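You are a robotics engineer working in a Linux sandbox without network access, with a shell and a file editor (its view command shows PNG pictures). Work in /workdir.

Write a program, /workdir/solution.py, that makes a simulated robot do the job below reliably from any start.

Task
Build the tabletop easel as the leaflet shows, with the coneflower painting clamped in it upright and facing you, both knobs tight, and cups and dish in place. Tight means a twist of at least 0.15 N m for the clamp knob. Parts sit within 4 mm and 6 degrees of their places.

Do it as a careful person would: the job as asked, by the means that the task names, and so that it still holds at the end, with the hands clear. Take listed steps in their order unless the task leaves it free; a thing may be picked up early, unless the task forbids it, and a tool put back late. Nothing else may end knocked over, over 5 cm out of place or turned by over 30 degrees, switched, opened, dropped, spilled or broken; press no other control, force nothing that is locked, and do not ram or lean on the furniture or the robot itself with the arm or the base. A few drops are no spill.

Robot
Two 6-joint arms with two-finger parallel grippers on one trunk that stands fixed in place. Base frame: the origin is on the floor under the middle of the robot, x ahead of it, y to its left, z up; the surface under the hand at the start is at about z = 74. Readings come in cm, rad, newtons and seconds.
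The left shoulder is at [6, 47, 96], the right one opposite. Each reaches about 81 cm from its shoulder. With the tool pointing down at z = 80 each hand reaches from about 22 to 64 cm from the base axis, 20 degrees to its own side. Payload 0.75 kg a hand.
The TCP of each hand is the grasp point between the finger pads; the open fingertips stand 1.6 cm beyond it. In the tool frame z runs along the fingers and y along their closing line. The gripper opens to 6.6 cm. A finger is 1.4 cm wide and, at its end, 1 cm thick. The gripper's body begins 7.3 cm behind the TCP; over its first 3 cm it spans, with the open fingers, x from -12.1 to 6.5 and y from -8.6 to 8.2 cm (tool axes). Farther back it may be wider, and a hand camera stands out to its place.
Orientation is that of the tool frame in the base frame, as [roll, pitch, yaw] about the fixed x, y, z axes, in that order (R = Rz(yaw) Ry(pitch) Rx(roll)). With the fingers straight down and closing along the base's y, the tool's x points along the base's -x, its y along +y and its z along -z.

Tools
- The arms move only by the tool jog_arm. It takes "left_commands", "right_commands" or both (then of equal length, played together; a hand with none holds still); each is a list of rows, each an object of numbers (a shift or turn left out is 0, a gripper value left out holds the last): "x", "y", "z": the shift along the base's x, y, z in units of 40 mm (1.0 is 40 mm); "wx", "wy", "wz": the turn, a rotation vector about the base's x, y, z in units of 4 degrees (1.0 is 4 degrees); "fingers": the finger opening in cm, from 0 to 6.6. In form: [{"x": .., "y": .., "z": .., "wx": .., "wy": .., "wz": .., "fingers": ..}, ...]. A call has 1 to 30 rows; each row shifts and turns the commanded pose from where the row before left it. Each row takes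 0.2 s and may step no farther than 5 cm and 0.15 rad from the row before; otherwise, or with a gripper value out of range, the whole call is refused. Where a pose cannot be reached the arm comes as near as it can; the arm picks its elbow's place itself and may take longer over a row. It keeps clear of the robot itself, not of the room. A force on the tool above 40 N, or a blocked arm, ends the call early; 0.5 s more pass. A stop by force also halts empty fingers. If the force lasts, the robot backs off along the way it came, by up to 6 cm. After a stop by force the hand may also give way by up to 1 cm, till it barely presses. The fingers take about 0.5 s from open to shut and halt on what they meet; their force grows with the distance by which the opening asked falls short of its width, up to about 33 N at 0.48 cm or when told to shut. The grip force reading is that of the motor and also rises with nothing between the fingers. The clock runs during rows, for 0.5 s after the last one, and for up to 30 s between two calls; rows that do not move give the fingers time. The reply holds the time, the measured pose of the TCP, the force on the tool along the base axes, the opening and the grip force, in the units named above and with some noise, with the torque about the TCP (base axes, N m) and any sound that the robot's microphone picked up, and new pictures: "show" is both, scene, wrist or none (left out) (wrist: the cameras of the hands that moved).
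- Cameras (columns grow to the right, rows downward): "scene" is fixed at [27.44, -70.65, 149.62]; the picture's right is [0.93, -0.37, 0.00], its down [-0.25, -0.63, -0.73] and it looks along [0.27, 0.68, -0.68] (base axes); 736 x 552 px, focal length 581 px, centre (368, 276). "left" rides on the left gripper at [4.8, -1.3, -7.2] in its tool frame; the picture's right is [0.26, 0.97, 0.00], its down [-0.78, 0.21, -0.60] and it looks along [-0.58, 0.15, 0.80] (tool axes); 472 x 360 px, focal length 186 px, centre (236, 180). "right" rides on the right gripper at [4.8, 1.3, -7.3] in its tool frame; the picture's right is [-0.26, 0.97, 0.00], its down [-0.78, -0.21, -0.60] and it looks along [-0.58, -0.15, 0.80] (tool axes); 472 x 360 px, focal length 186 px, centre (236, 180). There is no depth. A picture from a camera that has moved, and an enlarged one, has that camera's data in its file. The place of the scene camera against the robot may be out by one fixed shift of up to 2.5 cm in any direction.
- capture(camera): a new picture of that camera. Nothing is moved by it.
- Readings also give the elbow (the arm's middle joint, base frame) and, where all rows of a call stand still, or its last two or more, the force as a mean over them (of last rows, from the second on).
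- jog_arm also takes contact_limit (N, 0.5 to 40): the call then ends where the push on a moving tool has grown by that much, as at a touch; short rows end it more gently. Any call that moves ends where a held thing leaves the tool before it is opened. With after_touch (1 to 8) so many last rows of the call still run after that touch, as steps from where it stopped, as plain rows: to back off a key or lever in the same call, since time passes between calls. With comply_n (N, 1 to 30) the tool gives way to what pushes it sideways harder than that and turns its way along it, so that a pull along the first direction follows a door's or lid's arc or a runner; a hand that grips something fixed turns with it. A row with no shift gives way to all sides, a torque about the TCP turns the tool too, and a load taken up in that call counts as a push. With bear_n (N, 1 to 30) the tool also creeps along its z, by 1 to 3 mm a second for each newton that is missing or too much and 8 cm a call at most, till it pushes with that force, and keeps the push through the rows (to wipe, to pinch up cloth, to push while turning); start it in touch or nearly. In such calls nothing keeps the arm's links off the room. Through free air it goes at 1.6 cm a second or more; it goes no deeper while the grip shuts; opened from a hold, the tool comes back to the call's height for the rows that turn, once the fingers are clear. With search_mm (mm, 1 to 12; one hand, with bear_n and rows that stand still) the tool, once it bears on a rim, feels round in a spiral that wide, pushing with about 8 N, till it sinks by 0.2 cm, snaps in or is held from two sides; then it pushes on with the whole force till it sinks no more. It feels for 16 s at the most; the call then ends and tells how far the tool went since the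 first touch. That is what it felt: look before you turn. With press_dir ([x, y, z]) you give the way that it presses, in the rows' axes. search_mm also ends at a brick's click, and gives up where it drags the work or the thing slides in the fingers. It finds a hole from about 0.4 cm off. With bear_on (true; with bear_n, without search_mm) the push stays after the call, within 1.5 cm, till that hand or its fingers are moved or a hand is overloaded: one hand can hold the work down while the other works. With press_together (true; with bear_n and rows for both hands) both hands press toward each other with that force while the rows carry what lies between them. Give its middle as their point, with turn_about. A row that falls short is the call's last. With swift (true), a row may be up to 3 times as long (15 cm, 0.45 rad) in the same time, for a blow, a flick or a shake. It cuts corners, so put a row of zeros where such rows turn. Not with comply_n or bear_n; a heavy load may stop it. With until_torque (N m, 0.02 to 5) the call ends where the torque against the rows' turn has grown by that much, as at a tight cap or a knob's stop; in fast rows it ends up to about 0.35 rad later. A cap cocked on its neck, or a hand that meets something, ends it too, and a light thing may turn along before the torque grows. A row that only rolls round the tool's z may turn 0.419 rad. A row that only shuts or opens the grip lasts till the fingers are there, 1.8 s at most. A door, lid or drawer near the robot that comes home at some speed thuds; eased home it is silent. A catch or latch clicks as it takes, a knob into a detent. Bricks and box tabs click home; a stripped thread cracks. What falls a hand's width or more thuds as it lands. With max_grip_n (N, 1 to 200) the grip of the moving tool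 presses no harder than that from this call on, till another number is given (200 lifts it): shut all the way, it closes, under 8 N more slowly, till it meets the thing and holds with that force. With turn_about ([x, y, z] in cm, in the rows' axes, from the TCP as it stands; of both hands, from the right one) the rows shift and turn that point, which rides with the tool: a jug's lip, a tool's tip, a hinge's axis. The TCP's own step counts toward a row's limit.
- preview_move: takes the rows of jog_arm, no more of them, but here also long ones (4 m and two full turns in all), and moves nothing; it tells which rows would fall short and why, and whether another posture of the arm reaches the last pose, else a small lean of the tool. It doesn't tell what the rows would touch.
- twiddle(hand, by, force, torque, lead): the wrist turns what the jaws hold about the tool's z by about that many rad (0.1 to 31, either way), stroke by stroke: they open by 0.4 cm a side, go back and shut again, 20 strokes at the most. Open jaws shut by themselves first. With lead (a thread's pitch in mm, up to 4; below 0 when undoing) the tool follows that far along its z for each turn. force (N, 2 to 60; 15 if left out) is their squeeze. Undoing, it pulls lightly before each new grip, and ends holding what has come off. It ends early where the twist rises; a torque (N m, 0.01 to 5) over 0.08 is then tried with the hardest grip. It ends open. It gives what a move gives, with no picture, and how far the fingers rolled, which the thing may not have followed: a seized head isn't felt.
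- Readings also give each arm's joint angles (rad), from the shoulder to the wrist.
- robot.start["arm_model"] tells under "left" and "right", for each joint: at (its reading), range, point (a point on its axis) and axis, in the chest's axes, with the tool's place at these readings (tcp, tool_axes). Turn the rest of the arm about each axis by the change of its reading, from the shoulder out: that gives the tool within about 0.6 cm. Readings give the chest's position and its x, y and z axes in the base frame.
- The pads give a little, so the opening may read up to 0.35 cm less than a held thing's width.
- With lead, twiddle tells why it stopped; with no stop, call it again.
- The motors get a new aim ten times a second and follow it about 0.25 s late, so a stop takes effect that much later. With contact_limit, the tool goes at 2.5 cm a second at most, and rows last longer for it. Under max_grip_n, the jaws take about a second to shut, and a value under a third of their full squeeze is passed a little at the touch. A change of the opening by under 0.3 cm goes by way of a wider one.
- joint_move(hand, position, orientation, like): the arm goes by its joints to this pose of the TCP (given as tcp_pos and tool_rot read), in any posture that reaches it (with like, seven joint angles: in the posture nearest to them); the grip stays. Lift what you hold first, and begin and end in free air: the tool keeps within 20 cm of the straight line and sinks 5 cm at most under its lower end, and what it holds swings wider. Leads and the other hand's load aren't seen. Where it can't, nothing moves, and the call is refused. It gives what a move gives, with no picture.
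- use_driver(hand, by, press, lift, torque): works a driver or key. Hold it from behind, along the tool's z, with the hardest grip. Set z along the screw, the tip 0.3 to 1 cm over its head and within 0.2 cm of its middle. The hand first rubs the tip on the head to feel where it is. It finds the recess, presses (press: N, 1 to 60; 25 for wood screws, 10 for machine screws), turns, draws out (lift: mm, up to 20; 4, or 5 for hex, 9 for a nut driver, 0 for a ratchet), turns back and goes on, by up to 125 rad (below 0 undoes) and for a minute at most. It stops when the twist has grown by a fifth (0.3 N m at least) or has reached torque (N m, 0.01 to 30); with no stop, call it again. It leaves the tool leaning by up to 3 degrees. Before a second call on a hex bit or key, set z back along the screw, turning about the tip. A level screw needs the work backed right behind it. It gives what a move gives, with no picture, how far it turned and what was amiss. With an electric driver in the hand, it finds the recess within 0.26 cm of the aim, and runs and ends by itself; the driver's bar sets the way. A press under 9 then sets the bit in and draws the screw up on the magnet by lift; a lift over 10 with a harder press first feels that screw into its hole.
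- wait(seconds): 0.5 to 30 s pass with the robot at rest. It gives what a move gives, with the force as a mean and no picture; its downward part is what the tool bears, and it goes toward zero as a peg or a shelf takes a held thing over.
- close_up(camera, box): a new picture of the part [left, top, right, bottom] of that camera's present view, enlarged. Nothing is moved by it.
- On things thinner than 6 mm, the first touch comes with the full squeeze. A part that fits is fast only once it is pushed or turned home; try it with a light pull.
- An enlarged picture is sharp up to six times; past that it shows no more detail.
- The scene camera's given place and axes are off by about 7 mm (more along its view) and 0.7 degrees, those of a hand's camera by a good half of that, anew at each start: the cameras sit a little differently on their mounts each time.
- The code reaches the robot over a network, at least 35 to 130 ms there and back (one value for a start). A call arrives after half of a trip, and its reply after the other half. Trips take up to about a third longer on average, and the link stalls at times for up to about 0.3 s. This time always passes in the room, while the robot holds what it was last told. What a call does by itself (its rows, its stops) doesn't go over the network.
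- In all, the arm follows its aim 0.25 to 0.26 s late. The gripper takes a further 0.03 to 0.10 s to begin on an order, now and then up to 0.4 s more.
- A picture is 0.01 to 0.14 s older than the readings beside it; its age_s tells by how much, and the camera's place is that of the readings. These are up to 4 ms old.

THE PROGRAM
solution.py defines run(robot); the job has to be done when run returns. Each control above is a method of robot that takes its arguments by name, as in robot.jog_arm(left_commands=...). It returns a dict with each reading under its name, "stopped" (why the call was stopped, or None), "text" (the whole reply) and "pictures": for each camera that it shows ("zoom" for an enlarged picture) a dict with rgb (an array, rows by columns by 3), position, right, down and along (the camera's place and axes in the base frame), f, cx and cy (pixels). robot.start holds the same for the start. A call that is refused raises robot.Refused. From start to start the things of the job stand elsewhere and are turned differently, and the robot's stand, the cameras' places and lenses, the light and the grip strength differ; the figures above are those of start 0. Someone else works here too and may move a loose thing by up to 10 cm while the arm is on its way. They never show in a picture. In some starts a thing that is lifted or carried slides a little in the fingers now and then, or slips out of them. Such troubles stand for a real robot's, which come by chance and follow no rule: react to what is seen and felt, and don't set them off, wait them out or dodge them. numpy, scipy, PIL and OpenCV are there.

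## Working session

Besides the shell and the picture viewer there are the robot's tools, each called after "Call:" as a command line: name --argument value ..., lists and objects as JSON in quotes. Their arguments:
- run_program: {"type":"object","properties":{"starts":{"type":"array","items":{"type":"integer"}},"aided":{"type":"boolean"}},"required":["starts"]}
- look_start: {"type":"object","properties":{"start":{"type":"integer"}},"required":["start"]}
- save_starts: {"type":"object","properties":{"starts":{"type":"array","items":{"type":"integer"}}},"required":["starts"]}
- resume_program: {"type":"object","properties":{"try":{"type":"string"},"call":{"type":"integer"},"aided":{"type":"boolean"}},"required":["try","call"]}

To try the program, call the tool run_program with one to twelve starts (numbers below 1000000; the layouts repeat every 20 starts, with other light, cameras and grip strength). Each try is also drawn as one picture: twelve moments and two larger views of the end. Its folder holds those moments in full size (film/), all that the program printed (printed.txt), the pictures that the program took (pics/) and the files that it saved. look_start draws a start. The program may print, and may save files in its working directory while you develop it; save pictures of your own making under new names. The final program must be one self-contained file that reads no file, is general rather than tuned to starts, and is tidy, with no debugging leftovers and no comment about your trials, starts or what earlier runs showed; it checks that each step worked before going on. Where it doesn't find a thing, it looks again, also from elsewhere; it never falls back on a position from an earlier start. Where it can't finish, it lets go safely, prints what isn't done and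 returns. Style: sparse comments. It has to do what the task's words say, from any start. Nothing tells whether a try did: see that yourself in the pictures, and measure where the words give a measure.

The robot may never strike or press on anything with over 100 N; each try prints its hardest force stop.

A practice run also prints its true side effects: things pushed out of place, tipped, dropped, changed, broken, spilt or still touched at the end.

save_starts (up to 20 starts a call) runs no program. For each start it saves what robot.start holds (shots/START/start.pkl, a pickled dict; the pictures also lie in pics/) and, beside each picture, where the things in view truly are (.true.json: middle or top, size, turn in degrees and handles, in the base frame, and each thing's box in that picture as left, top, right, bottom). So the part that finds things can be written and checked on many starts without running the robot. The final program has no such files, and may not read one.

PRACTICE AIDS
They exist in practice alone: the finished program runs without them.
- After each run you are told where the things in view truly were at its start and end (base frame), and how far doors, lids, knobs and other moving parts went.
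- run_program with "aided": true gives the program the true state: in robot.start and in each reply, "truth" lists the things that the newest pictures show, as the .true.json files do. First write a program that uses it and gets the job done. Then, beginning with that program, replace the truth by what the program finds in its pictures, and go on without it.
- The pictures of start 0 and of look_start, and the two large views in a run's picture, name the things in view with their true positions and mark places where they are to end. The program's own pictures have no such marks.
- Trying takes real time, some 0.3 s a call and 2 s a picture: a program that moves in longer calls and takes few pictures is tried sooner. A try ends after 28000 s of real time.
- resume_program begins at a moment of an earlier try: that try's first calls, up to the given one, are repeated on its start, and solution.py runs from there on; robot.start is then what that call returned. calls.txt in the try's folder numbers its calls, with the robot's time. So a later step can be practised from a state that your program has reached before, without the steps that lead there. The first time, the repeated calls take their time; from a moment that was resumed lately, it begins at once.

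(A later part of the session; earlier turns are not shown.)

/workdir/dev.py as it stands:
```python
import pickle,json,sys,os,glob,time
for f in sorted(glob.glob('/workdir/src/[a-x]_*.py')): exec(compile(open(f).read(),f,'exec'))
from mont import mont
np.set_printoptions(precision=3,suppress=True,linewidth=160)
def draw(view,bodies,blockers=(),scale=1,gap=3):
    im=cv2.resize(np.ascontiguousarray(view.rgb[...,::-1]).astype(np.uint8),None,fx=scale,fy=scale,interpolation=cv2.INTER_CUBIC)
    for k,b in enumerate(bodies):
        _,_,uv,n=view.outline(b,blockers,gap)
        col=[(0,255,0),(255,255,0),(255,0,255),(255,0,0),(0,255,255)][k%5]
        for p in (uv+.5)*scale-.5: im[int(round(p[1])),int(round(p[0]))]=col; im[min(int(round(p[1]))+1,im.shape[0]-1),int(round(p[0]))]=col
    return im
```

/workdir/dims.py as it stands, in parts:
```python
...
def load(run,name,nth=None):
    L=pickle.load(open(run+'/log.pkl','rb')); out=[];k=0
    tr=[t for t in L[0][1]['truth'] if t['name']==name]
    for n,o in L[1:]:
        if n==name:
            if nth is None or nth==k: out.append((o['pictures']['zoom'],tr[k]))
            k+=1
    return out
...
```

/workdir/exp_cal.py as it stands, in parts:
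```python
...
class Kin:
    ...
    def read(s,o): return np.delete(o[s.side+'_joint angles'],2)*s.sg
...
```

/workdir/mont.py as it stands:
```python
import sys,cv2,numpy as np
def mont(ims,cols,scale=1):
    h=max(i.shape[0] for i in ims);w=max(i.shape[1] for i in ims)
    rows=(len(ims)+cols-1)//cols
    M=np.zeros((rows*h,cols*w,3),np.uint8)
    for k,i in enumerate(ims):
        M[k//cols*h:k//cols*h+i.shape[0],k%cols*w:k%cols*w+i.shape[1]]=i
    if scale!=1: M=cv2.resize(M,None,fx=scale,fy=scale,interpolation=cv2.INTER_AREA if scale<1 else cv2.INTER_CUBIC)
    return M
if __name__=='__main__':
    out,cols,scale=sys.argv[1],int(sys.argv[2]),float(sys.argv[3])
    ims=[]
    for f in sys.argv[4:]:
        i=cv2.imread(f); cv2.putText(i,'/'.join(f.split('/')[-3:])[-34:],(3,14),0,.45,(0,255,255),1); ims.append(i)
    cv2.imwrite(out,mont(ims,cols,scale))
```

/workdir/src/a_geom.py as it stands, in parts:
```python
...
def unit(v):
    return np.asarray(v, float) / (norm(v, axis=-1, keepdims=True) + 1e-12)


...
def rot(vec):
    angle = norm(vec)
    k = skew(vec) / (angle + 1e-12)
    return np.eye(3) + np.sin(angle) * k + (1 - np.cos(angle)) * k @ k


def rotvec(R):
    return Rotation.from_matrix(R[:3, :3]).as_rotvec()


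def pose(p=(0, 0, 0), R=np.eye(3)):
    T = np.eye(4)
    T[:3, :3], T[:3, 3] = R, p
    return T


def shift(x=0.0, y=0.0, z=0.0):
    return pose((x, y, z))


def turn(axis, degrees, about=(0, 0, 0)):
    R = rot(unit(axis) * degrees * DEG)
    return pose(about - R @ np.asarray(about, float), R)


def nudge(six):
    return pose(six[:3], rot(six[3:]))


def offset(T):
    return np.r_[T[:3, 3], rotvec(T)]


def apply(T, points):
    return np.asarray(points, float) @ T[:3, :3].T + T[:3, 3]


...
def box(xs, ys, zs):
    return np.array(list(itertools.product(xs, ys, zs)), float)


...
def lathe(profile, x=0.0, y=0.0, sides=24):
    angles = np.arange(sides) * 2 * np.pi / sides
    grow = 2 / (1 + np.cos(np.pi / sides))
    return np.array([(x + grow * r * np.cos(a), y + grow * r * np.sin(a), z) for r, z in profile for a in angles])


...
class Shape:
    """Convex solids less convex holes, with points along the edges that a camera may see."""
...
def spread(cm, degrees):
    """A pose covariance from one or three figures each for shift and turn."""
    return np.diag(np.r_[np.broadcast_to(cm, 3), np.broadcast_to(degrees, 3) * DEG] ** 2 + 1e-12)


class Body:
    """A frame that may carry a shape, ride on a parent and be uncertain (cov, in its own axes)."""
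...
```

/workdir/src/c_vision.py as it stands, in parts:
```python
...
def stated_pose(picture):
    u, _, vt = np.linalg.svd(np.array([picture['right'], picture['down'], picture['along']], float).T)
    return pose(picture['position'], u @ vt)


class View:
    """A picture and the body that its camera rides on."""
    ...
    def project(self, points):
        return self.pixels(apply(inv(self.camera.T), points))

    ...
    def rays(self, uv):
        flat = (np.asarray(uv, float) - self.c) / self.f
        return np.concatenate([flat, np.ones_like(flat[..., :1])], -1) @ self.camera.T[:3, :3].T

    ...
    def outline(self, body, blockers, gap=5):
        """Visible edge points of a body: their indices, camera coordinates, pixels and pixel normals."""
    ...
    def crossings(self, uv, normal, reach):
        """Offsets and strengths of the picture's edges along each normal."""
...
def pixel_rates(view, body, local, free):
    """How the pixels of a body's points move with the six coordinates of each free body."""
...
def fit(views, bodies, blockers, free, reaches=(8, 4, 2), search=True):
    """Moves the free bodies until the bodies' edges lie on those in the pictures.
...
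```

Call:
run_program --starts '[1,14,17]' --aided true

```text
start 1: the program ran to its end; ended at 268 s after 138 calls; force stops 0; side effects: none; picture: runs/006_start1/film.png
truly, at the start (base frame, cm): easel base middle [44.5, -6.6, 78.3], turned -91.0 degrees; easel upright middle [48.6, 13.2, 76.6], turned -91.0 degrees; stop peg middle [64.1, 9.8, 76.8], turned 42.0 degrees; water cup middle [67.1, 34.3, 76.9], turned -63.0 degrees; easel upright middle [48.6, 8.2, 76.6], turned -91.0 degrees; stop peg middle [70.6, -34.5, 75.7], turned -66.0 degrees; water cup middle [53.5, 39.3, 75.8], turned 31.0 degrees; easel ledge middle [34.6, -39.5, 76.2], turned 88.0 degrees; coneflower painting middle [61.1, 22.4, 75.3], turned -163.0 degrees; top clamp middle [53.0, -35.9, 75.9], turned -23.0 degrees; head rail middle [64.7, -31.8, 75.7], turned -85.0 degrees; porcelain dish middle [69.3, -12.4, 75.5], turned 9.0 degrees; clamp knob middle [48.0, 17.5, 75.9], turned 148.0 degrees; clamp knob middle [58.7, -23.2, 75.9], turned 69.0 degrees; easel board middle [50.2, -6.7, 75.6], turned -91.0 degrees
truly, at the end (base frame, cm): easel base middle [44.5, -6.6, 78.3], turned -91.0 degrees; easel upright middle [48.6, 13.2, 76.6], turned -91.0 degrees; stop peg middle [64.1, 9.8, 76.8], turned 42.0 degrees; water cup middle [67.1, 34.3, 76.9], turned -63.0 degrees; easel upright middle [48.6, 8.2, 76.6], turned -91.0 degrees; stop peg middle [70.6, -34.5, 75.7], turned -66.0 degrees; water cup middle [53.5, 39.3, 75.8], turned 31.0 degrees; easel ledge middle [34.6, -39.5, 76.2], turned 88.0 degrees; coneflower painting middle [61.1, 22.4, 75.3], turned -163.0 degrees; top clamp middle [53.0, -35.9, 75.9], turned -23.0 degrees; head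 rail middle [64.7, -31.8, 75.7], turned -85.0 degrees; porcelain dish middle [69.3, -12.4, 75.5], turned 9.0 degrees; clamp knob middle [48.0, 17.5, 75.9], turned 148.0 degrees; clamp knob middle [58.7, -23.2, 75.9], turned 69.0 degrees; easel board middle [50.2, -6.7, 75.6], turned -91.0 degrees

start 14: the program ran to its end; ended at 268 s after 139 calls; force stops 0; side effects: none; picture: runs/006_start14/film.png
truly, at the start (base frame, cm): easel base middle [39.9, -1.0, 78.3], turned -90.0 degrees; easel upright middle [43.7, 18.9, 76.6], turned -90.0 degrees; stop peg middle [65.2, 27.8, 75.7], turned -175.0 degrees; water cup middle [63.4, 17.4, 76.5], turned 77.0 degrees; easel upright middle [43.7, 13.9, 76.6], turned -90.0 degrees; stop peg middle [64.0, -16.0, 75.7], turned 70.0 degrees; water cup middle [50.7, 29.3, 76.9], turned 79.0 degrees; easel ledge middle [32.2, -30.3, 76.2], turned 65.0 degrees; coneflower painting middle [50.6, 42.1, 75.2], turned 95.0 degrees; top clamp middle [42.5, -24.5, 76.7], turned -90.0 degrees; head rail middle [65.8, -32.1, 74.6], turned 87.0 degrees; porcelain dish middle [67.4, -8.0, 74.9], turned 57.0 degrees; clamp knob middle [26.9, -0.1, 74.8], turned -157.0 degrees; clamp knob middle [64.2, 5.3, 75.2], turned -93.0 degrees; easel board middle [45.5, -1.0, 75.6], turned -90.0 degrees; tabletop easel leaflet middle [78.4, 36.2, 87.3], turned -90.0 degrees
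truly, at the end (base frame, cm): easel base middle [39.9, -1.0, 78.3], turned -90.0 degrees; easel upright middle [43.7, 18.9, 76.6], turned -90.0 degrees; stop peg middle [65.2, 27.8, 75.7], turned -175.0 degrees; water cup middle [63.4, 17.4, 76.5], turned 77.0 degrees; easel upright middle [43.7, 13.9, 76.6], turned -90.0 degrees; stop peg middle [64.0, -16.0, 75.7], turned 70.0 degrees; water cup middle [50.7, 29.3, 76.9], turned 79.0 degrees; easel ledge middle [32.2, -30.3, 76.2], turned 65.0 degrees; coneflower painting middle [50.6, 42.1, 75.2], turned 95.0 degrees; top clamp middle [42.5, -24.5, 76.7], turned -90.0 degrees; head rail middle [65.8, -32.1, 74.6], turned 87.0 degrees; porcelain dish middle [67.4, -8.0, 74.9], turned 57.0 degrees; clamp knob middle [26.9, -0.1, 74.8], turned -157.0 degrees; clamp knob middle [64.2, 5.3, 75.2], turned -93.0 degrees; easel board middle [45.5, -1.0, 75.6], turned -90.0 degrees

start 17: the program crashed; ended at 4 s after 2 calls; force stops 0; side effects: none; picture: runs/006_start17/film.png
truly, at the start (base frame, cm): easel base middle [38.9, 4.3, 78.3], turned -90.0 degrees; easel upright middle [42.6, 24.2, 76.6], turned -90.0 degrees; stop peg middle [59.5, -18.2, 76.8], turned 120.0 degrees; water cup middle [58.7, 39.7, 76.9], turned 84.0 degrees; easel upright middle [42.6, 19.2, 76.6], turned -90.0 degrees; stop peg middle [40.1, 31.1, 76.8], turned 158.0 degrees; water cup middle [60.1, 25.7, 76.9], turned 175.0 degrees; easel ledge middle [31.6, -19.3, 76.2], turned -90.0 degrees; coneflower painting middle [43.8, 47.1, 75.2], turned -41.0 degrees; top clamp middle [41.7, -19.2, 76.7], turned -90.0 degrees; head rail middle [51.4, -20.5, 75.7], turned -119.0 degrees; porcelain dish middle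 [64.8, -4.1, 75.5], turned -143.0 degrees; clamp knob middle [65.5, 32.8, 74.8], turned 176.0 degrees; clamp knob middle [54.2, -6.7, 75.9], turned 112.0 degrees; easel board middle [44.5, 4.3, 75.6], turned -90.0 degrees
truly, at the end (base frame, cm): easel base middle [38.9, 4.3, 78.3], turned -90.0 degrees; easel upright middle [42.6, 24.2, 76.6], turned -90.0 degrees; stop peg middle [59.5, -18.2, 76.8], turned 120.0 degrees; water cup middle [58.7, 39.7, 76.9], turned 84.0 degrees; easel upright middle [42.6, 19.2, 76.6], turned -90.0 degrees; stop peg middle [40.1, 31.1, 76.8], turned 158.0 degrees; water cup middle [60.1, 25.7, 76.9], turned 175.0 degrees; easel ledge middle [31.6, -19.3, 76.2], turned -90.0 degrees; coneflower painting middle [43.8, 47.1, 75.2], turned -41.0 degrees; top clamp middle [41.7, -19.2, 76.7], turned -90.0 degrees; head rail middle [51.4, -20.5, 75.7], turned -119.0 degrees; porcelain dish middle [64.8, -4.1, 75.5], turned -143.0 degrees; clamp knob middle [65.5, 32.8, 74.8], turned 176.0 degrees; clamp knob middle [54.2, -6.7, 75.9], turned 112.0 degrees; easel board middle [44.5, 4.3, 75.6], turned -90.0 degrees
Traceback (most recent call last):
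  File "solution.py", line 431, in run
    for h in K: go(h,K[h].ik(shift(z=5)@cmd[h]),'up','none'); go(h,park[h],'park')
                ~~^^^^^^^^^^^^^^^^^^^^^^^^^^^^^^^^^^^^^^^^^^
  File "solution.py", line 414, in go
    Ts=[k.fk(q0+(q-q0)*t) for t in np.linspace(0,1,n+1)]
                 ~^~~
TypeError: unsupported operand type(s) for -: 'NoneType' and 'float'
```

```bash
cd /workdir; cat > t1.py <<'E'
from dev import *
s,L=pickle.load(open('runs/006_start14/log.pkl','rb'))
ims=[l[4]['pictures']['zoom']['rgb'][...,::-1] for l in L if l[0]=='shape']
g=lambda i:(255*(i/255.)**.6).astype(np.uint8)
cv2.imwrite('v/a.png',mont([g(i) for i in ims],2))
ims=[l[4]['pictures'][l[1]]['rgb'][...,::-1] for l in L if l[0]=='gap' and l[1]=='right']
cv2.imwrite('v/b.png',mont([g(ims[i]) for i in (0,2,5)],3))
print([l[4]['right_finger_gap'] for l in L if l[0]=='gap' and l[1]=='right'])
E
python3 t1.py
```

```text
[6.6, 5.05, 3.49, 2.0, 1.0, 0.0, 6.58]
```

View /workdir/v/a.png

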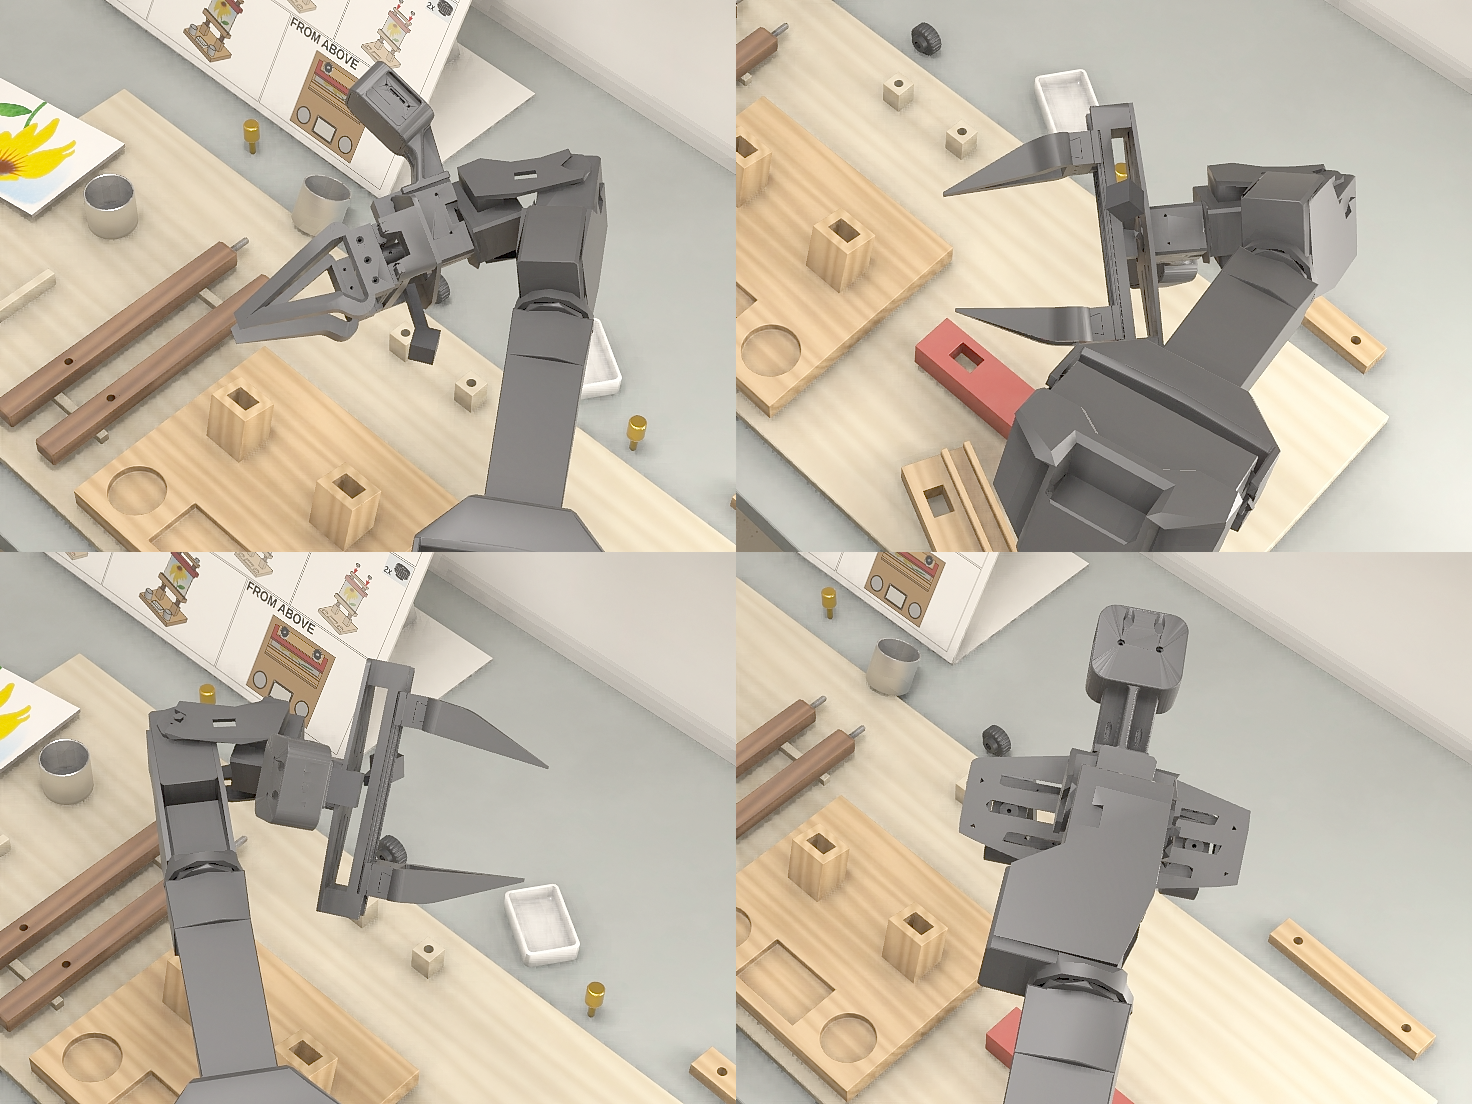

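View /workdir/v/b.png

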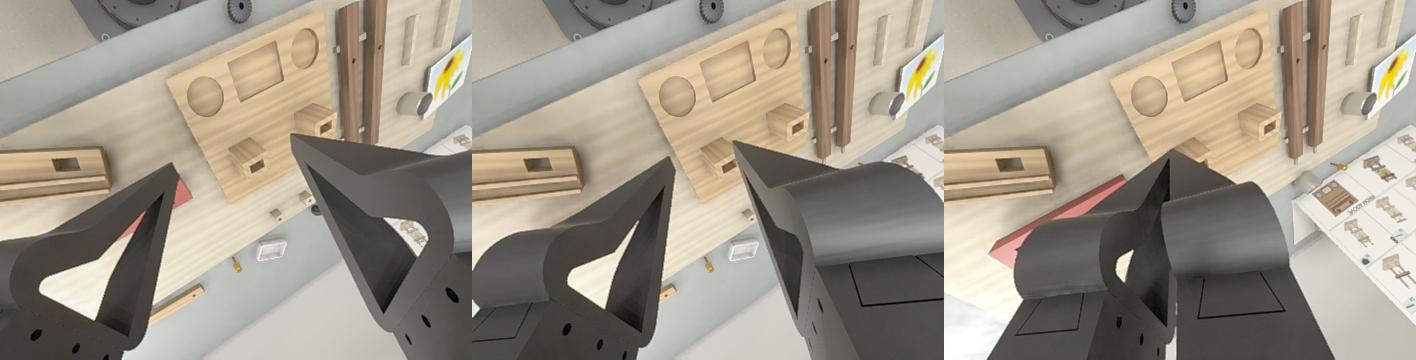

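```bash
cd /workdir; cat > t1.py <<'E'
from dims import *
def tcp(o,side): return pose(o[side+'_tcp_pos'],Rotation.from_euler('xyz',o[side+'_tool_rot']).as_matrix())
def tri(items):
    A=np.zeros((3,3));b=np.zeros(3)
    for eye,r in items:
        r=unit(r);M=np.eye(3)-np.outer(r,r);A+=M;b+=M@eye
    return np.linalg.solve(A,b)
s,L=pickle.load(open('runs/006_start14/log.pkl','rb'))
G=[l[4] for l in L if l[0]=='gap' and l[1]=='right']
print(inv(tcp(G[0],'right'))@stated_pose(G[0]['pictures']['right']))
g=lambda i:(255*(i/255.)**.5).astype(np.uint8)
ims=[]
for k in (0,2):
    im=g(G[k]['pictures']['right']['rgb'][120:360,40:440,::-1]); im=cv2.resize(im,None,fx=2,fy=2,interpolation=cv2.INTER_CUBIC); ims.append(im)
cv2.imwrite('v/a.png',mont(ims,2))
# camera offsets stated
for st in range(3):
    d=pickle.load(open(f'shots/{st}/start.pkl','rb'))
    for h in('left','right'): print(offset(inv(tcp(d,h))@stated_pose(d['pictures'][h])))
E
python3 t1.py
```

```text
[[-0.256 -0.776 -0.576  4.749]
 [ 0.967 -0.206 -0.152  1.319]
 [-0.    -0.596  0.803 -7.373]
 [ 0.     0.     0.     1.   ]]
[ 4.786 -1.255 -7.294 -0.544 -0.417  1.265]
[ 4.861  1.344 -7.374 -0.447 -0.579  1.76 ]
[ 4.821 -1.31  -7.336 -0.545 -0.418  1.264]
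[ 4.752  1.254 -7.374 -0.451 -0.581  1.758]
[ 4.854 -1.226 -7.303 -0.544 -0.418  1.264]
[ 4.891  1.235 -7.342 -0.45  -0.581  1.759]
```

View /workdir/v/a.png

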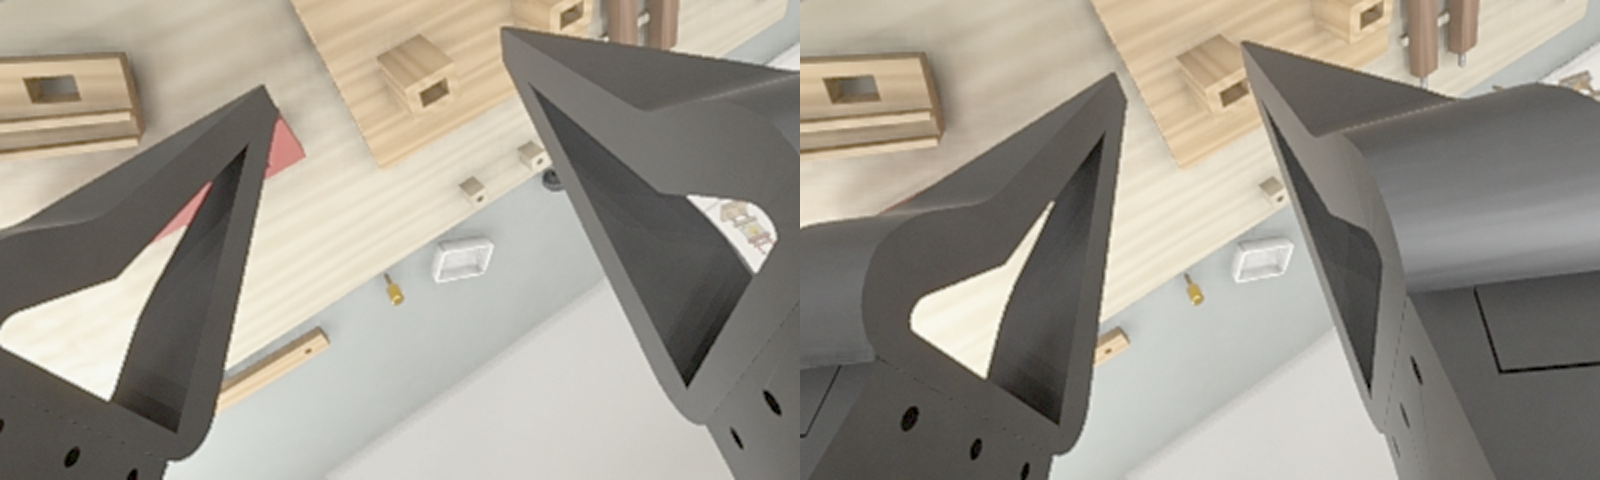

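```bash
cd /workdir; cat > t1.py <<'E'
from dims import *
def tcp(o,side): return pose(o[side+'_tcp_pos'],Rotation.from_euler('xyz',o[side+'_tool_rot']).as_matrix())
def tri(items):
    A=np.zeros((3,3));b=np.zeros(3)
    for eye,r in items:
        r=unit(r);M=np.eye(3)-np.outer(r,r);A+=M;b+=M@eye
    return np.linalg.solve(A,b)
s,L=pickle.load(open('runs/006_start14/log.pkl','rb'))
G=[l[4] for l in L if l[0]=='gap' and l[1]=='right']
print('mount spread',np.std([offset(inv(tcp(l[4],'right'))@stated_pose(l[4]['pictures']['right'])) for l in L if 'right' in l[4]['pictures']],0))
C=inv(tcp(G[0],'right'))@stated_pose(G[0]['pictures']['right']); v=View(G[0]['pictures']['right'],Body('c',local=C))
A=[(264,87),(278,112),(248,143),(103,218),(120,275),(177,432),(0,335),(170,460),(213,420),(502,29),(503,62),(533,90),(645,111),(662,194),(687,387)]
B=[(1114,73),(1126,100),(1105,133),(985,205),(995,268),(1060,425),(912,325),(1060,455),(1088,420),(1242,42),(1250,75),(1263,105),(1313,137),(1328,212),(1372,398)]
for k,(a,b) in enumerate(zip(A,B)):
    sg=-1 if k<9 else 1
    f=lambda p:(np.array(p)+.5)/2-.5+(40,120)
    print(tri([(C[:3,3]-Y*sg*3.3,v.rays(f(a))),(C[:3,3]-Y*sg*1.745,v.rays(f((b[0]-800,b[1]))))]))
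E
python3 t1.py
```

```text
mount spread [0.046 0.052 0.023 0.001 0.001 0.001]
[ 0.259 -0.365  1.81 ]
[-0.688 -0.375  1.843]
[-0.299 -0.506 -0.082]
[ 1.081 -1.354 -3.345]
[-0.143 -1.803 -3.626]
[-2.137 -0.995 -5.435]
[ 1.433 -0.993 -5.397]
[-1.902 -0.744 -5.861]
[-2.886 -0.896 -5.138]
[ 0.323 -0.216  1.717]
[-1.014 -0.161  2.28 ]
[-0.297 -0.077 -0.361]
[ 1.48   0.294 -3.729]
[ 0.68   0.282 -4.309]
[-2.245  0.461 -5.411]
```

```bash
cd /workdir; cat > t1.py <<'E'
from dims import *
from scipy.spatial import cKDTree
def tcp(o,side): return pose(o[side+'_tcp_pos'],Rotation.from_euler('xyz',o[side+'_tool_rot']).as_matrix())
def mk(d):
    zk=-3.4
    sh=Shape([np.vstack([box((-d['wt'],d['wt']),(d['it'],d['ot']),(d['zt'],)),box((-d['wk'],d['wk']),(d['ik'],d['ok']),(zk,))])],
       [np.vstack([box((0,),(-1,3),(d['za'],)),box((-d['wc'],d['wc']),(-1,3),(zk,))])],step=.08)
    # inner cut-out edges on the pad face
    k=(sh.P[:,2]>zk+.1)
    for a in('P','along','n1','n2','soft'): setattr(sh,a,getattr(sh,a)[k])
    return sh
def mk(d):
    zk=-3.4; f=lambda a,b:d[a]+(d[b]-d[a])*(d['zt']-d['za'])/(d['zt']-zk)
    sh=Shape([np.vstack([box((-d['wt'],d['wt']),(d['it'],d['ot']),(d['zt'],)),box((-d['wk'],d['wk']),(d['ik'],d['ok']),(zk,))])],
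       [np.vstack([box((0,),(f('it','ik'),f('ot','ok')),(d['za'],)),box((-d['wc'],d['wc']),(d['ik'],d['ok']),(zk,))])],step=.08)
    k=(sh.P[:,2]>zk+.1)
    for a in('P','along','n1','n2','soft'): setattr(sh,a,getattr(sh,a)[k])
    return sh
d=dict(wt=.5,it=0.,ot=.15,zt=1.65,wk=1.65,ik=.15,ok=1.9,za=-.2,wc=.85)
lobe=Shape([apply(pose((0,0,-5.2),rot(-X*np.pi/2)),np.vstack([lathe([(1.15,.15),(1.15,2.2)],s*1.9,0,12) for s in(-1,1)]))])
MOUNT={h:pose((4.8,sg*1.3,-7.33),rot(np.array(r))) for h,sg,r in(('left',-1,(-.5445,-.4177,1.2643)),('right',1,(-.4497,-.5806,1.759)))}
cases=[]
def add(h,obs):
    cam=Body('c',local=MOUNT[h],cov=spread(.25,.3)); cases.append((h,cam,[(View(o['pictures'][h],cam),o[h+'_finger_gap']) for o in obs]))
for st in(1,14):
    s,L=pickle.load(open(f'runs/006_start{st}/log.pkl','rb'))
    for h in MOUNT: add(h,[l[4] for l in L if l[0]=='gap' and l[1]==h][:4])
for st in range(20):
    o=pickle.load(open(f'shots/{st}/start.pkl','rb'))
    for h in MOUNT: add(h,[o])
def fingers(sh,g): 
    F=[Body('f',sh,turn(Z,a)@shift(y=g/2)) for a in(0,180)]
    return F,F+[Body('l',lobe,f.local) for f in F]
keys=list(d)
for it,reach in enumerate((8,6,4,3,2,2,2)):
    sh=mk(d); D=[]
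    for k in keys:
        s2=mk({**d,k:d[k]+1e-4}); j=cKDTree(np.c_[s2.P,np.abs(s2.along)*.01]).query(np.c_[sh.P,np.abs(sh.along)*.01])[1]
        dd=(s2.P[j]-sh.P)/1e-4; dd[norm(dd,axis=1)>30]=0; D.append(dd)
    D=np.array(D); H=np.eye(len(keys))/.3**2; g=np.zeros(len(keys)); blocks=[]; ms=[]
    for h,cam,obs in cases:
        if it<3:
            F,B=fingers(sh,obs[0][1]); fit([obs[0][0]],F,B,[cam],(8,4),search=it==0)
        Js=[];rs=[];ws=[]
        for v,gap in obs:
            F,B=fingers(sh,gap)
            for b in F:
                idx,local,uv,n=v.outline(b,B,3)
                if not len(idx): continue
                Jp=np.einsum('ni,nij->nj',n,pixel_rates(v,b,local,[cam,b]))
                w,s=v.crossings(uv,n,reach); pull=s*np.exp(-.5*(w/(reach/2.5))**2)
                Js.append(np.c_[Jp[:,:6],np.einsum('ni,kni->nk',Jp[:,6:9],D[:,idx])]);rs.append((pull*w).sum(1)/(pull.sum(1)+1e-9));ws.append(pull.sum(1)/(pull.sum(1)+.15))
        J=np.vstack(Js);r=np.concatenate(rs);w=np.concatenate(ws); ms.append(np.sqrt(np.sum(w*r*r)/w.sum()))
        A=(J.T*w)@J; c=(J.T*w)@r; P=inv(spread(.25,.3)); A[:6,:6]+=P; c[:6]-=P@offset(inv(MOUNT[h])@cam.local)
        K=A[6:,:6]@inv(A[:6,:6]); H+=A[6:,6:]-K@A[:6,6:]; g+=c[6:]-K@c[:6]; blocks.append((cam,A,c))
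    st=np.linalg.solve(H,g)
    for k,s in zip(keys,st): d[k]+=s
    for cam,A,c in blocks: cam.local=cam.local@nudge(np.linalg.solve(A[:6,:6],c[:6]-A[:6,6:]@st))
    print({k:round(float(x),3) for k,x in d.items()},np.mean(ms))
O=np.array([offset(inv(MOUNT[h])@c.local) for h,c,_ in cases]); print(O.mean(0),O.std(0)); print(O[:4])
ims=[]
for c,k in((0,0),(1,2),(9,0)):
    v,gap=cases[c][2][k]; F,B=fingers(mk(d),gap); v.rgb=255*(v.rgb/255)**.5; ims.append(draw(v,F,B,2)[220:640,200:760])
cv2.imwrite('v/a.png',mont(ims,3))
E
python3 t1.py
```

```text
{'wt': 0.532, 'it': 0.064, 'ot': 0.075, 'zt': 1.604, 'wk': 1.677, 'ik': 0.245, 'ok': 1.846, 'za': -0.528, 'wc': 0.758} 1.1370310105309704
{'wt': 0.555, 'it': 0.113, 'ot': 0.108, 'zt': 1.744, 'wk': 1.72, 'ik': 0.312, 'ok': 1.913, 'za': -0.417, 'wc': 0.778} 0.7135061481638607
{'wt': 0.545, 'it': 0.157, 'ot': 0.136, 'zt': 1.865, 'wk': 1.751, 'ik': 0.354, 'ok': 2.004, 'za': -0.297, 'wc': 0.806} 0.5804369214550404
{'wt': 0.543, 'it': 0.2, 'ot': 0.148, 'zt': 1.881, 'wk': 1.757, 'ik': 0.369, 'ok': 2.101, 'za': -0.25, 'wc': 0.815} 0.47256321980136773
{'wt': 0.533, 'it': 0.247, 'ot': 0.144, 'zt': 1.843, 'wk': 1.753, 'ik': 0.368, 'ok': 2.118, 'za': -0.331, 'wc': 0.812} 0.32370772968479505
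{'wt': 0.532, 'it': 0.258, 'ot': 0.136, 'zt': 1.818, 'wk': 1.751, 'ik': 0.362, 'ok': 2.11, 'za': -0.563, 'wc': 0.815} 0.30161745631228304
{'wt': 0.53, 'it': 0.259, 'ot': 0.132, 'zt': 1.809, 'wk': 1.749, 'ik': 0.359, 'ok': 2.103, 'za': -0.796, 'wc': 0.818} 0.29731635975778664
[ 0.023  0.07   0.091 -0.004 -0.001  0.   ] [0.295 0.196 0.445 0.005 0.012 0.006]
[[ 0.204 -0.003  0.059  0.006 -0.011  0.002]
 [-0.343  0.151 -0.238  0.009  0.012 -0.001]
 [-0.075  0.043  0.173  0.001 -0.014 -0.008]
 [ 0.093 -0.015 -0.478  0.009  0.014  0.002]]
```

View /workdir/v/a.png

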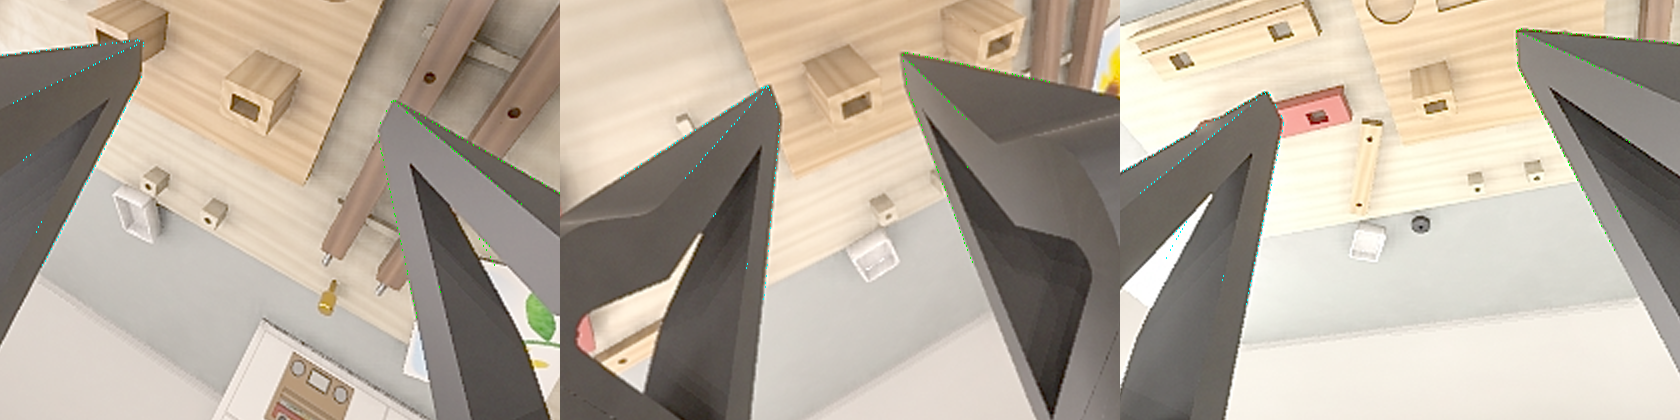

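```bash
cd /workdir; python3 - <<'E'
s=open('t1.py').read()
a=s.index('def mk(d):'); b=s.index('MOUNT={')
s=s[:a]+'''def mk(d):
    zk=-5.; f=lambda a,b:d[a]+(d[b]-d[a])*(d['zt']-d['za'])/(d['zt']-zk)
    d={**d,'ot':d['it']+.06}
    sh=Shape([np.vstack([box((d['t0'],d['t1']),(d['it'],d['ot']),(d['zt'],)),box((d['k0'],d['k1']),(d['ik'],d['ok']),(zk,))])],
       [np.vstack([box((d['xa'],),(f('it','ik')-.003,f('ot','ok')+.003),(d['za'],)),box((d['c0'],d['c1']),(d['ik']-.003,d['ok']+.003),(zk,))])],step=.08)
    P=sh.P; inner=P[:,1]<.6
    k=(P[:,2]>np.where(P[:,0]<0,-4.6,np.where(inner,-3.2,-2.0)))&(inner|(P[:,0]>0)&(P[:,0]>d['t1']))
    for a in('P','along','n1','n2','soft'): setattr(sh,a,getattr(sh,a)[k])
    return sh
d=dict(t0=-.53,t1=.53,it=.1,zt=1.75,k0=-2.5,k1=2.0,ik=.4,ok=2.6,za=-.2,xa=-.05,c0=-1.85,c1=1.1)
'''+s[b:]
s=s.replace("return F,F+[Body('l',lobe,f.local) for f in F]","return F,F").replace("(8,6,4,3,2,2,2)","(8,8,6,6,4,4,3,3,2,2,2)").replace("if it<3:","if it<5:").replace("    print({k","    if it>8: print({k").replace("[220:640,200:760]","[220:720,150:700]")
open('t1.py','w').write(s)
E
python3 t1.py
```

```text
{'t0': -0.558, 't1': 0.503, 'it': 0.106, 'zt': 1.77, 'k0': -2.616, 'k1': 1.966, 'ik': 0.469, 'ok': 2.826, 'za': -0.243, 'xa': -0.072, 'c0': -1.489, 'c1': 1.015} 0.5824404395306344
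{'t0': -0.563, 't1': 0.499, 'it': 0.105, 'zt': 1.784, 'k0': -2.346, 'k1': 1.966, 'ik': 0.47, 'ok': 2.835, 'za': -0.237, 'xa': -0.074, 'c0': -1.493, 'c1': 1.014} 0.5732767081666497
[-0.062  0.106  0.083 -0.004  0.005  0.01 ] [0.256 0.302 0.435 0.014 0.007 0.007]
[[ 0.01  -0.163  0.188 -0.011  0.006  0.02 ]
 [-0.457 -0.04  -0.183 -0.012  0.023  0.023]
 [-0.208 -0.042  0.297 -0.007 -0.004  0.01 ]
 [ 0.067  0.211 -0.548  0.026  0.014  0.007]]
```

View /workdir/v/a.png

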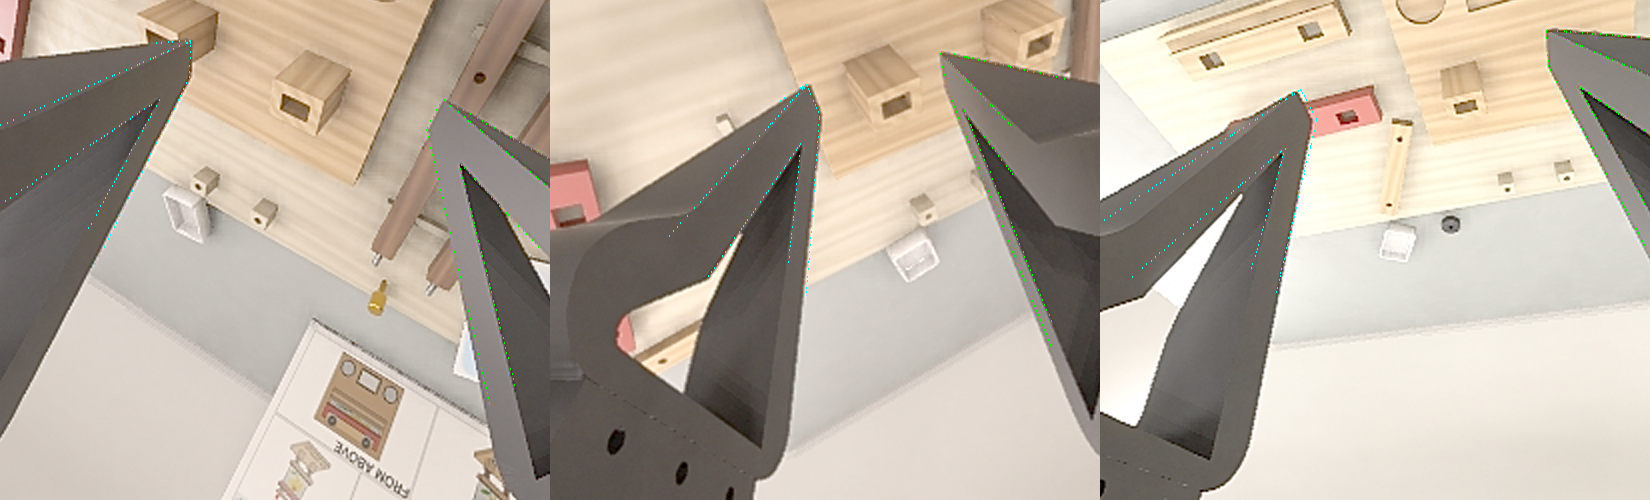

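```bash
cd /workdir; python3 - <<'E'
s=open('t1.py').read()
s=s.replace("def mk(d):\n    zk","def mk(d): return [mk1(d,sg) for sg in(1,-1)]\ndef mk1(d,sg):\n    zk")
s=s.replace("(zk,))])],\n","(zk,))])*(1,sg,1)],\n").replace("(zk,))])],step","(zk,))])*(1,sg,1)],step")
s=s.replace("P=sh.P; inner=P[:,1]<.6","P=sh.P*(1,sg,1); inner=P[:,1]<d['it']+(d['ik']-d['it'])*(d['zt']-P[:,2])/(d['zt']-zk)+.02")
s=s.replace("(P[:,0]>d['t1']))","(P[:,0]>d['t1'])&(P[:,0]>d['t1']+(d['k1']-d['t1'])*(d['zt']-P[:,2])/(d['zt']-zk)-.05))")
s=s.replace("F=[Body('f',sh,turn(Z,a)@shift(y=g/2)) for a in(0,180)]","F=[Body('f',sh[i],shift(y=sg*g/2)) for i,sg in enumerate((1,-1))]")
a=s.index("    sh=mk(d); D=[]"); b=s.index("H=np.eye(len(keys))")
s=s[:a]+'''    sh=mk(d); D={id(x):[] for x in sh}
    for k in keys:
      for s1,s2 in zip(sh,mk({**d,k:d[k]+1e-4})):
        j=cKDTree(np.c_[s2.P,np.abs(s2.along)*.01]).query(np.c_[s1.P,np.abs(s1.along)*.01])[1]
        dd=(s2.P[j]-s1.P)/1e-4; dd[norm(dd,axis=1)>30]=0; D[id(s1)].append(dd)
    D={k:np.array(v) for k,v in D.items()}; '''+s[b:]
s=s.replace("D[:,idx]","D[id(b.shape)][:,idx]").replace("it=.1,zt=1.75,k0=-2.5,k1=2.0,ik=.4,ok=2.6,za=-.2,xa=-.05,c0=-1.85,c1=1.1","it=.1,zt=1.75,k0=-2.6,k1=2.0,ik=.45,ok=2.8,za=-.2,xa=-.07,c0=-1.85,c1=1.05")
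open('t1.py','w').write(s)
E
python3 t1.py
```

```text
{'t0': -0.209, 't1': 0.815, 'it': 0.022, 'zt': 1.559, 'k0': -2.508, 'k1': 2.068, 'ik': 0.636, 'ok': 3.128, 'za': -0.266, 'xa': 0.173, 'c0': -1.501, 'c1': 1.136} 0.2954954893672239
{'t0': -0.209, 't1': 0.815, 'it': 0.022, 'zt': 1.559, 'k0': -2.508, 'k1': 2.069, 'ik': 0.636, 'ok': 3.128, 'za': -0.265, 'xa': 0.173, 'c0': -1.501, 'c1': 1.136} 0.2937178416451518
[ 0.033  0.014  0.01   0.    -0.     0.   ] [0.292 0.212 0.378 0.004 0.007 0.007]
[[ 0.117 -0.137  0.07   0.005  0.002  0.005]
 [-0.271  0.034 -0.249  0.009  0.    -0.006]
 [-0.181 -0.068  0.178  0.002  0.001 -0.004]
 [ 0.174 -0.144 -0.483  0.008  0.002 -0.004]]
```

View /workdir/v/a.png

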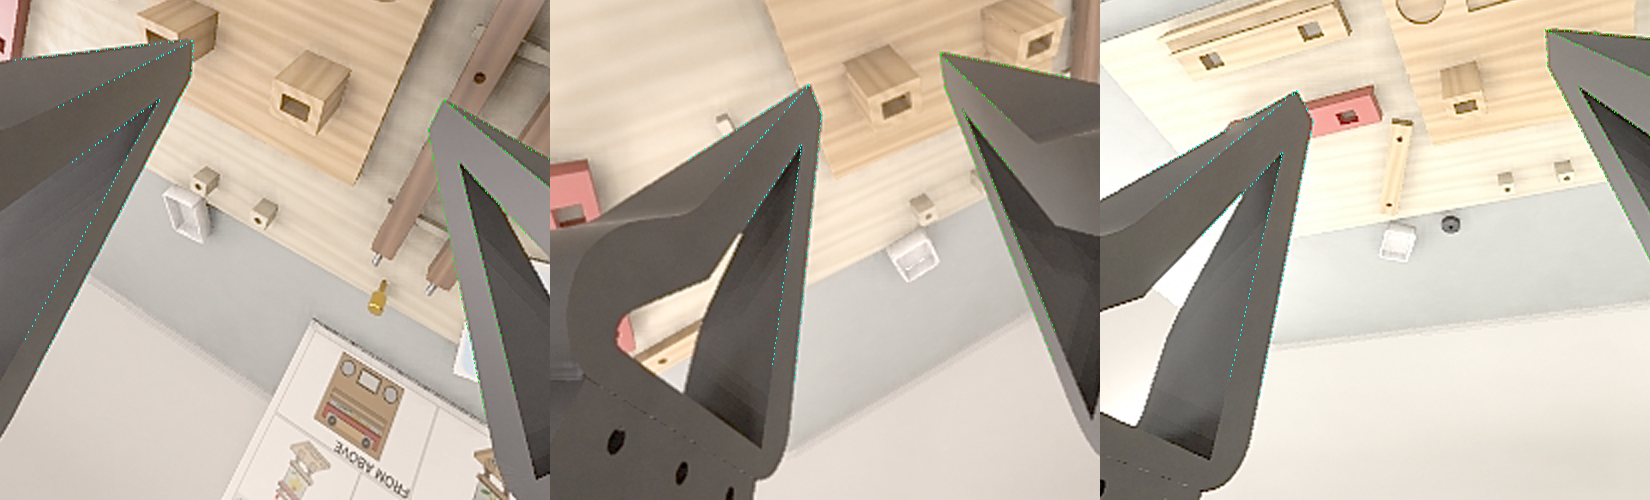

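```bash
cd /workdir
cat > t2.py <<'E'
from dims import *
ims=[]
for s in(1,18):
    L=pickle.load(open(f'runs/005_start{s}/log.pkl','rb')); o=L[0][1]
    t=[t for t in pickle.load(open(f'shots/{s}/start.pkl','rb')).get('truth',json.load(open(f'shots/{s}/pics/000_scene.true.json'))['things']) if t['name']=='easel board'][0]
    B=shift(*t['centre'][:2],75.1)@turn(Z,t['yaw']+90)
    v=View(o['pictures']['scene'],cam(s))
    yy,xx=np.meshgrid(np.arange(75,-50,-.1),np.arange(35,-25,-.1))
    uv=v.project(apply(B,np.stack([xx,yy,0*xx],-1)))
    im=cv2.remap(v.rgb[...,::-1].astype(np.uint8),uv.astype(np.float32),None,cv2.INTER_CUBIC)
    for y in range(-40,80,10): cv2.putText(im,str(y),((75-y)*10,12),0,.4,(255,0,0)); cv2.line(im,((75-y)*10,0),((75-y)*10,20),(255,0,0))
    for x in range(-20,35,10): cv2.putText(im,str(x),(0,(35-x)*10),0,.4,(255,0,0)); cv2.line(im,(0,(35-x)*10),(20,(35-x)*10),(255,0,0))
    ims.append(im)
cv2.imwrite('v/a.png',mont(ims,1))
E
python3 t2.py
```

```text
(no output)
```

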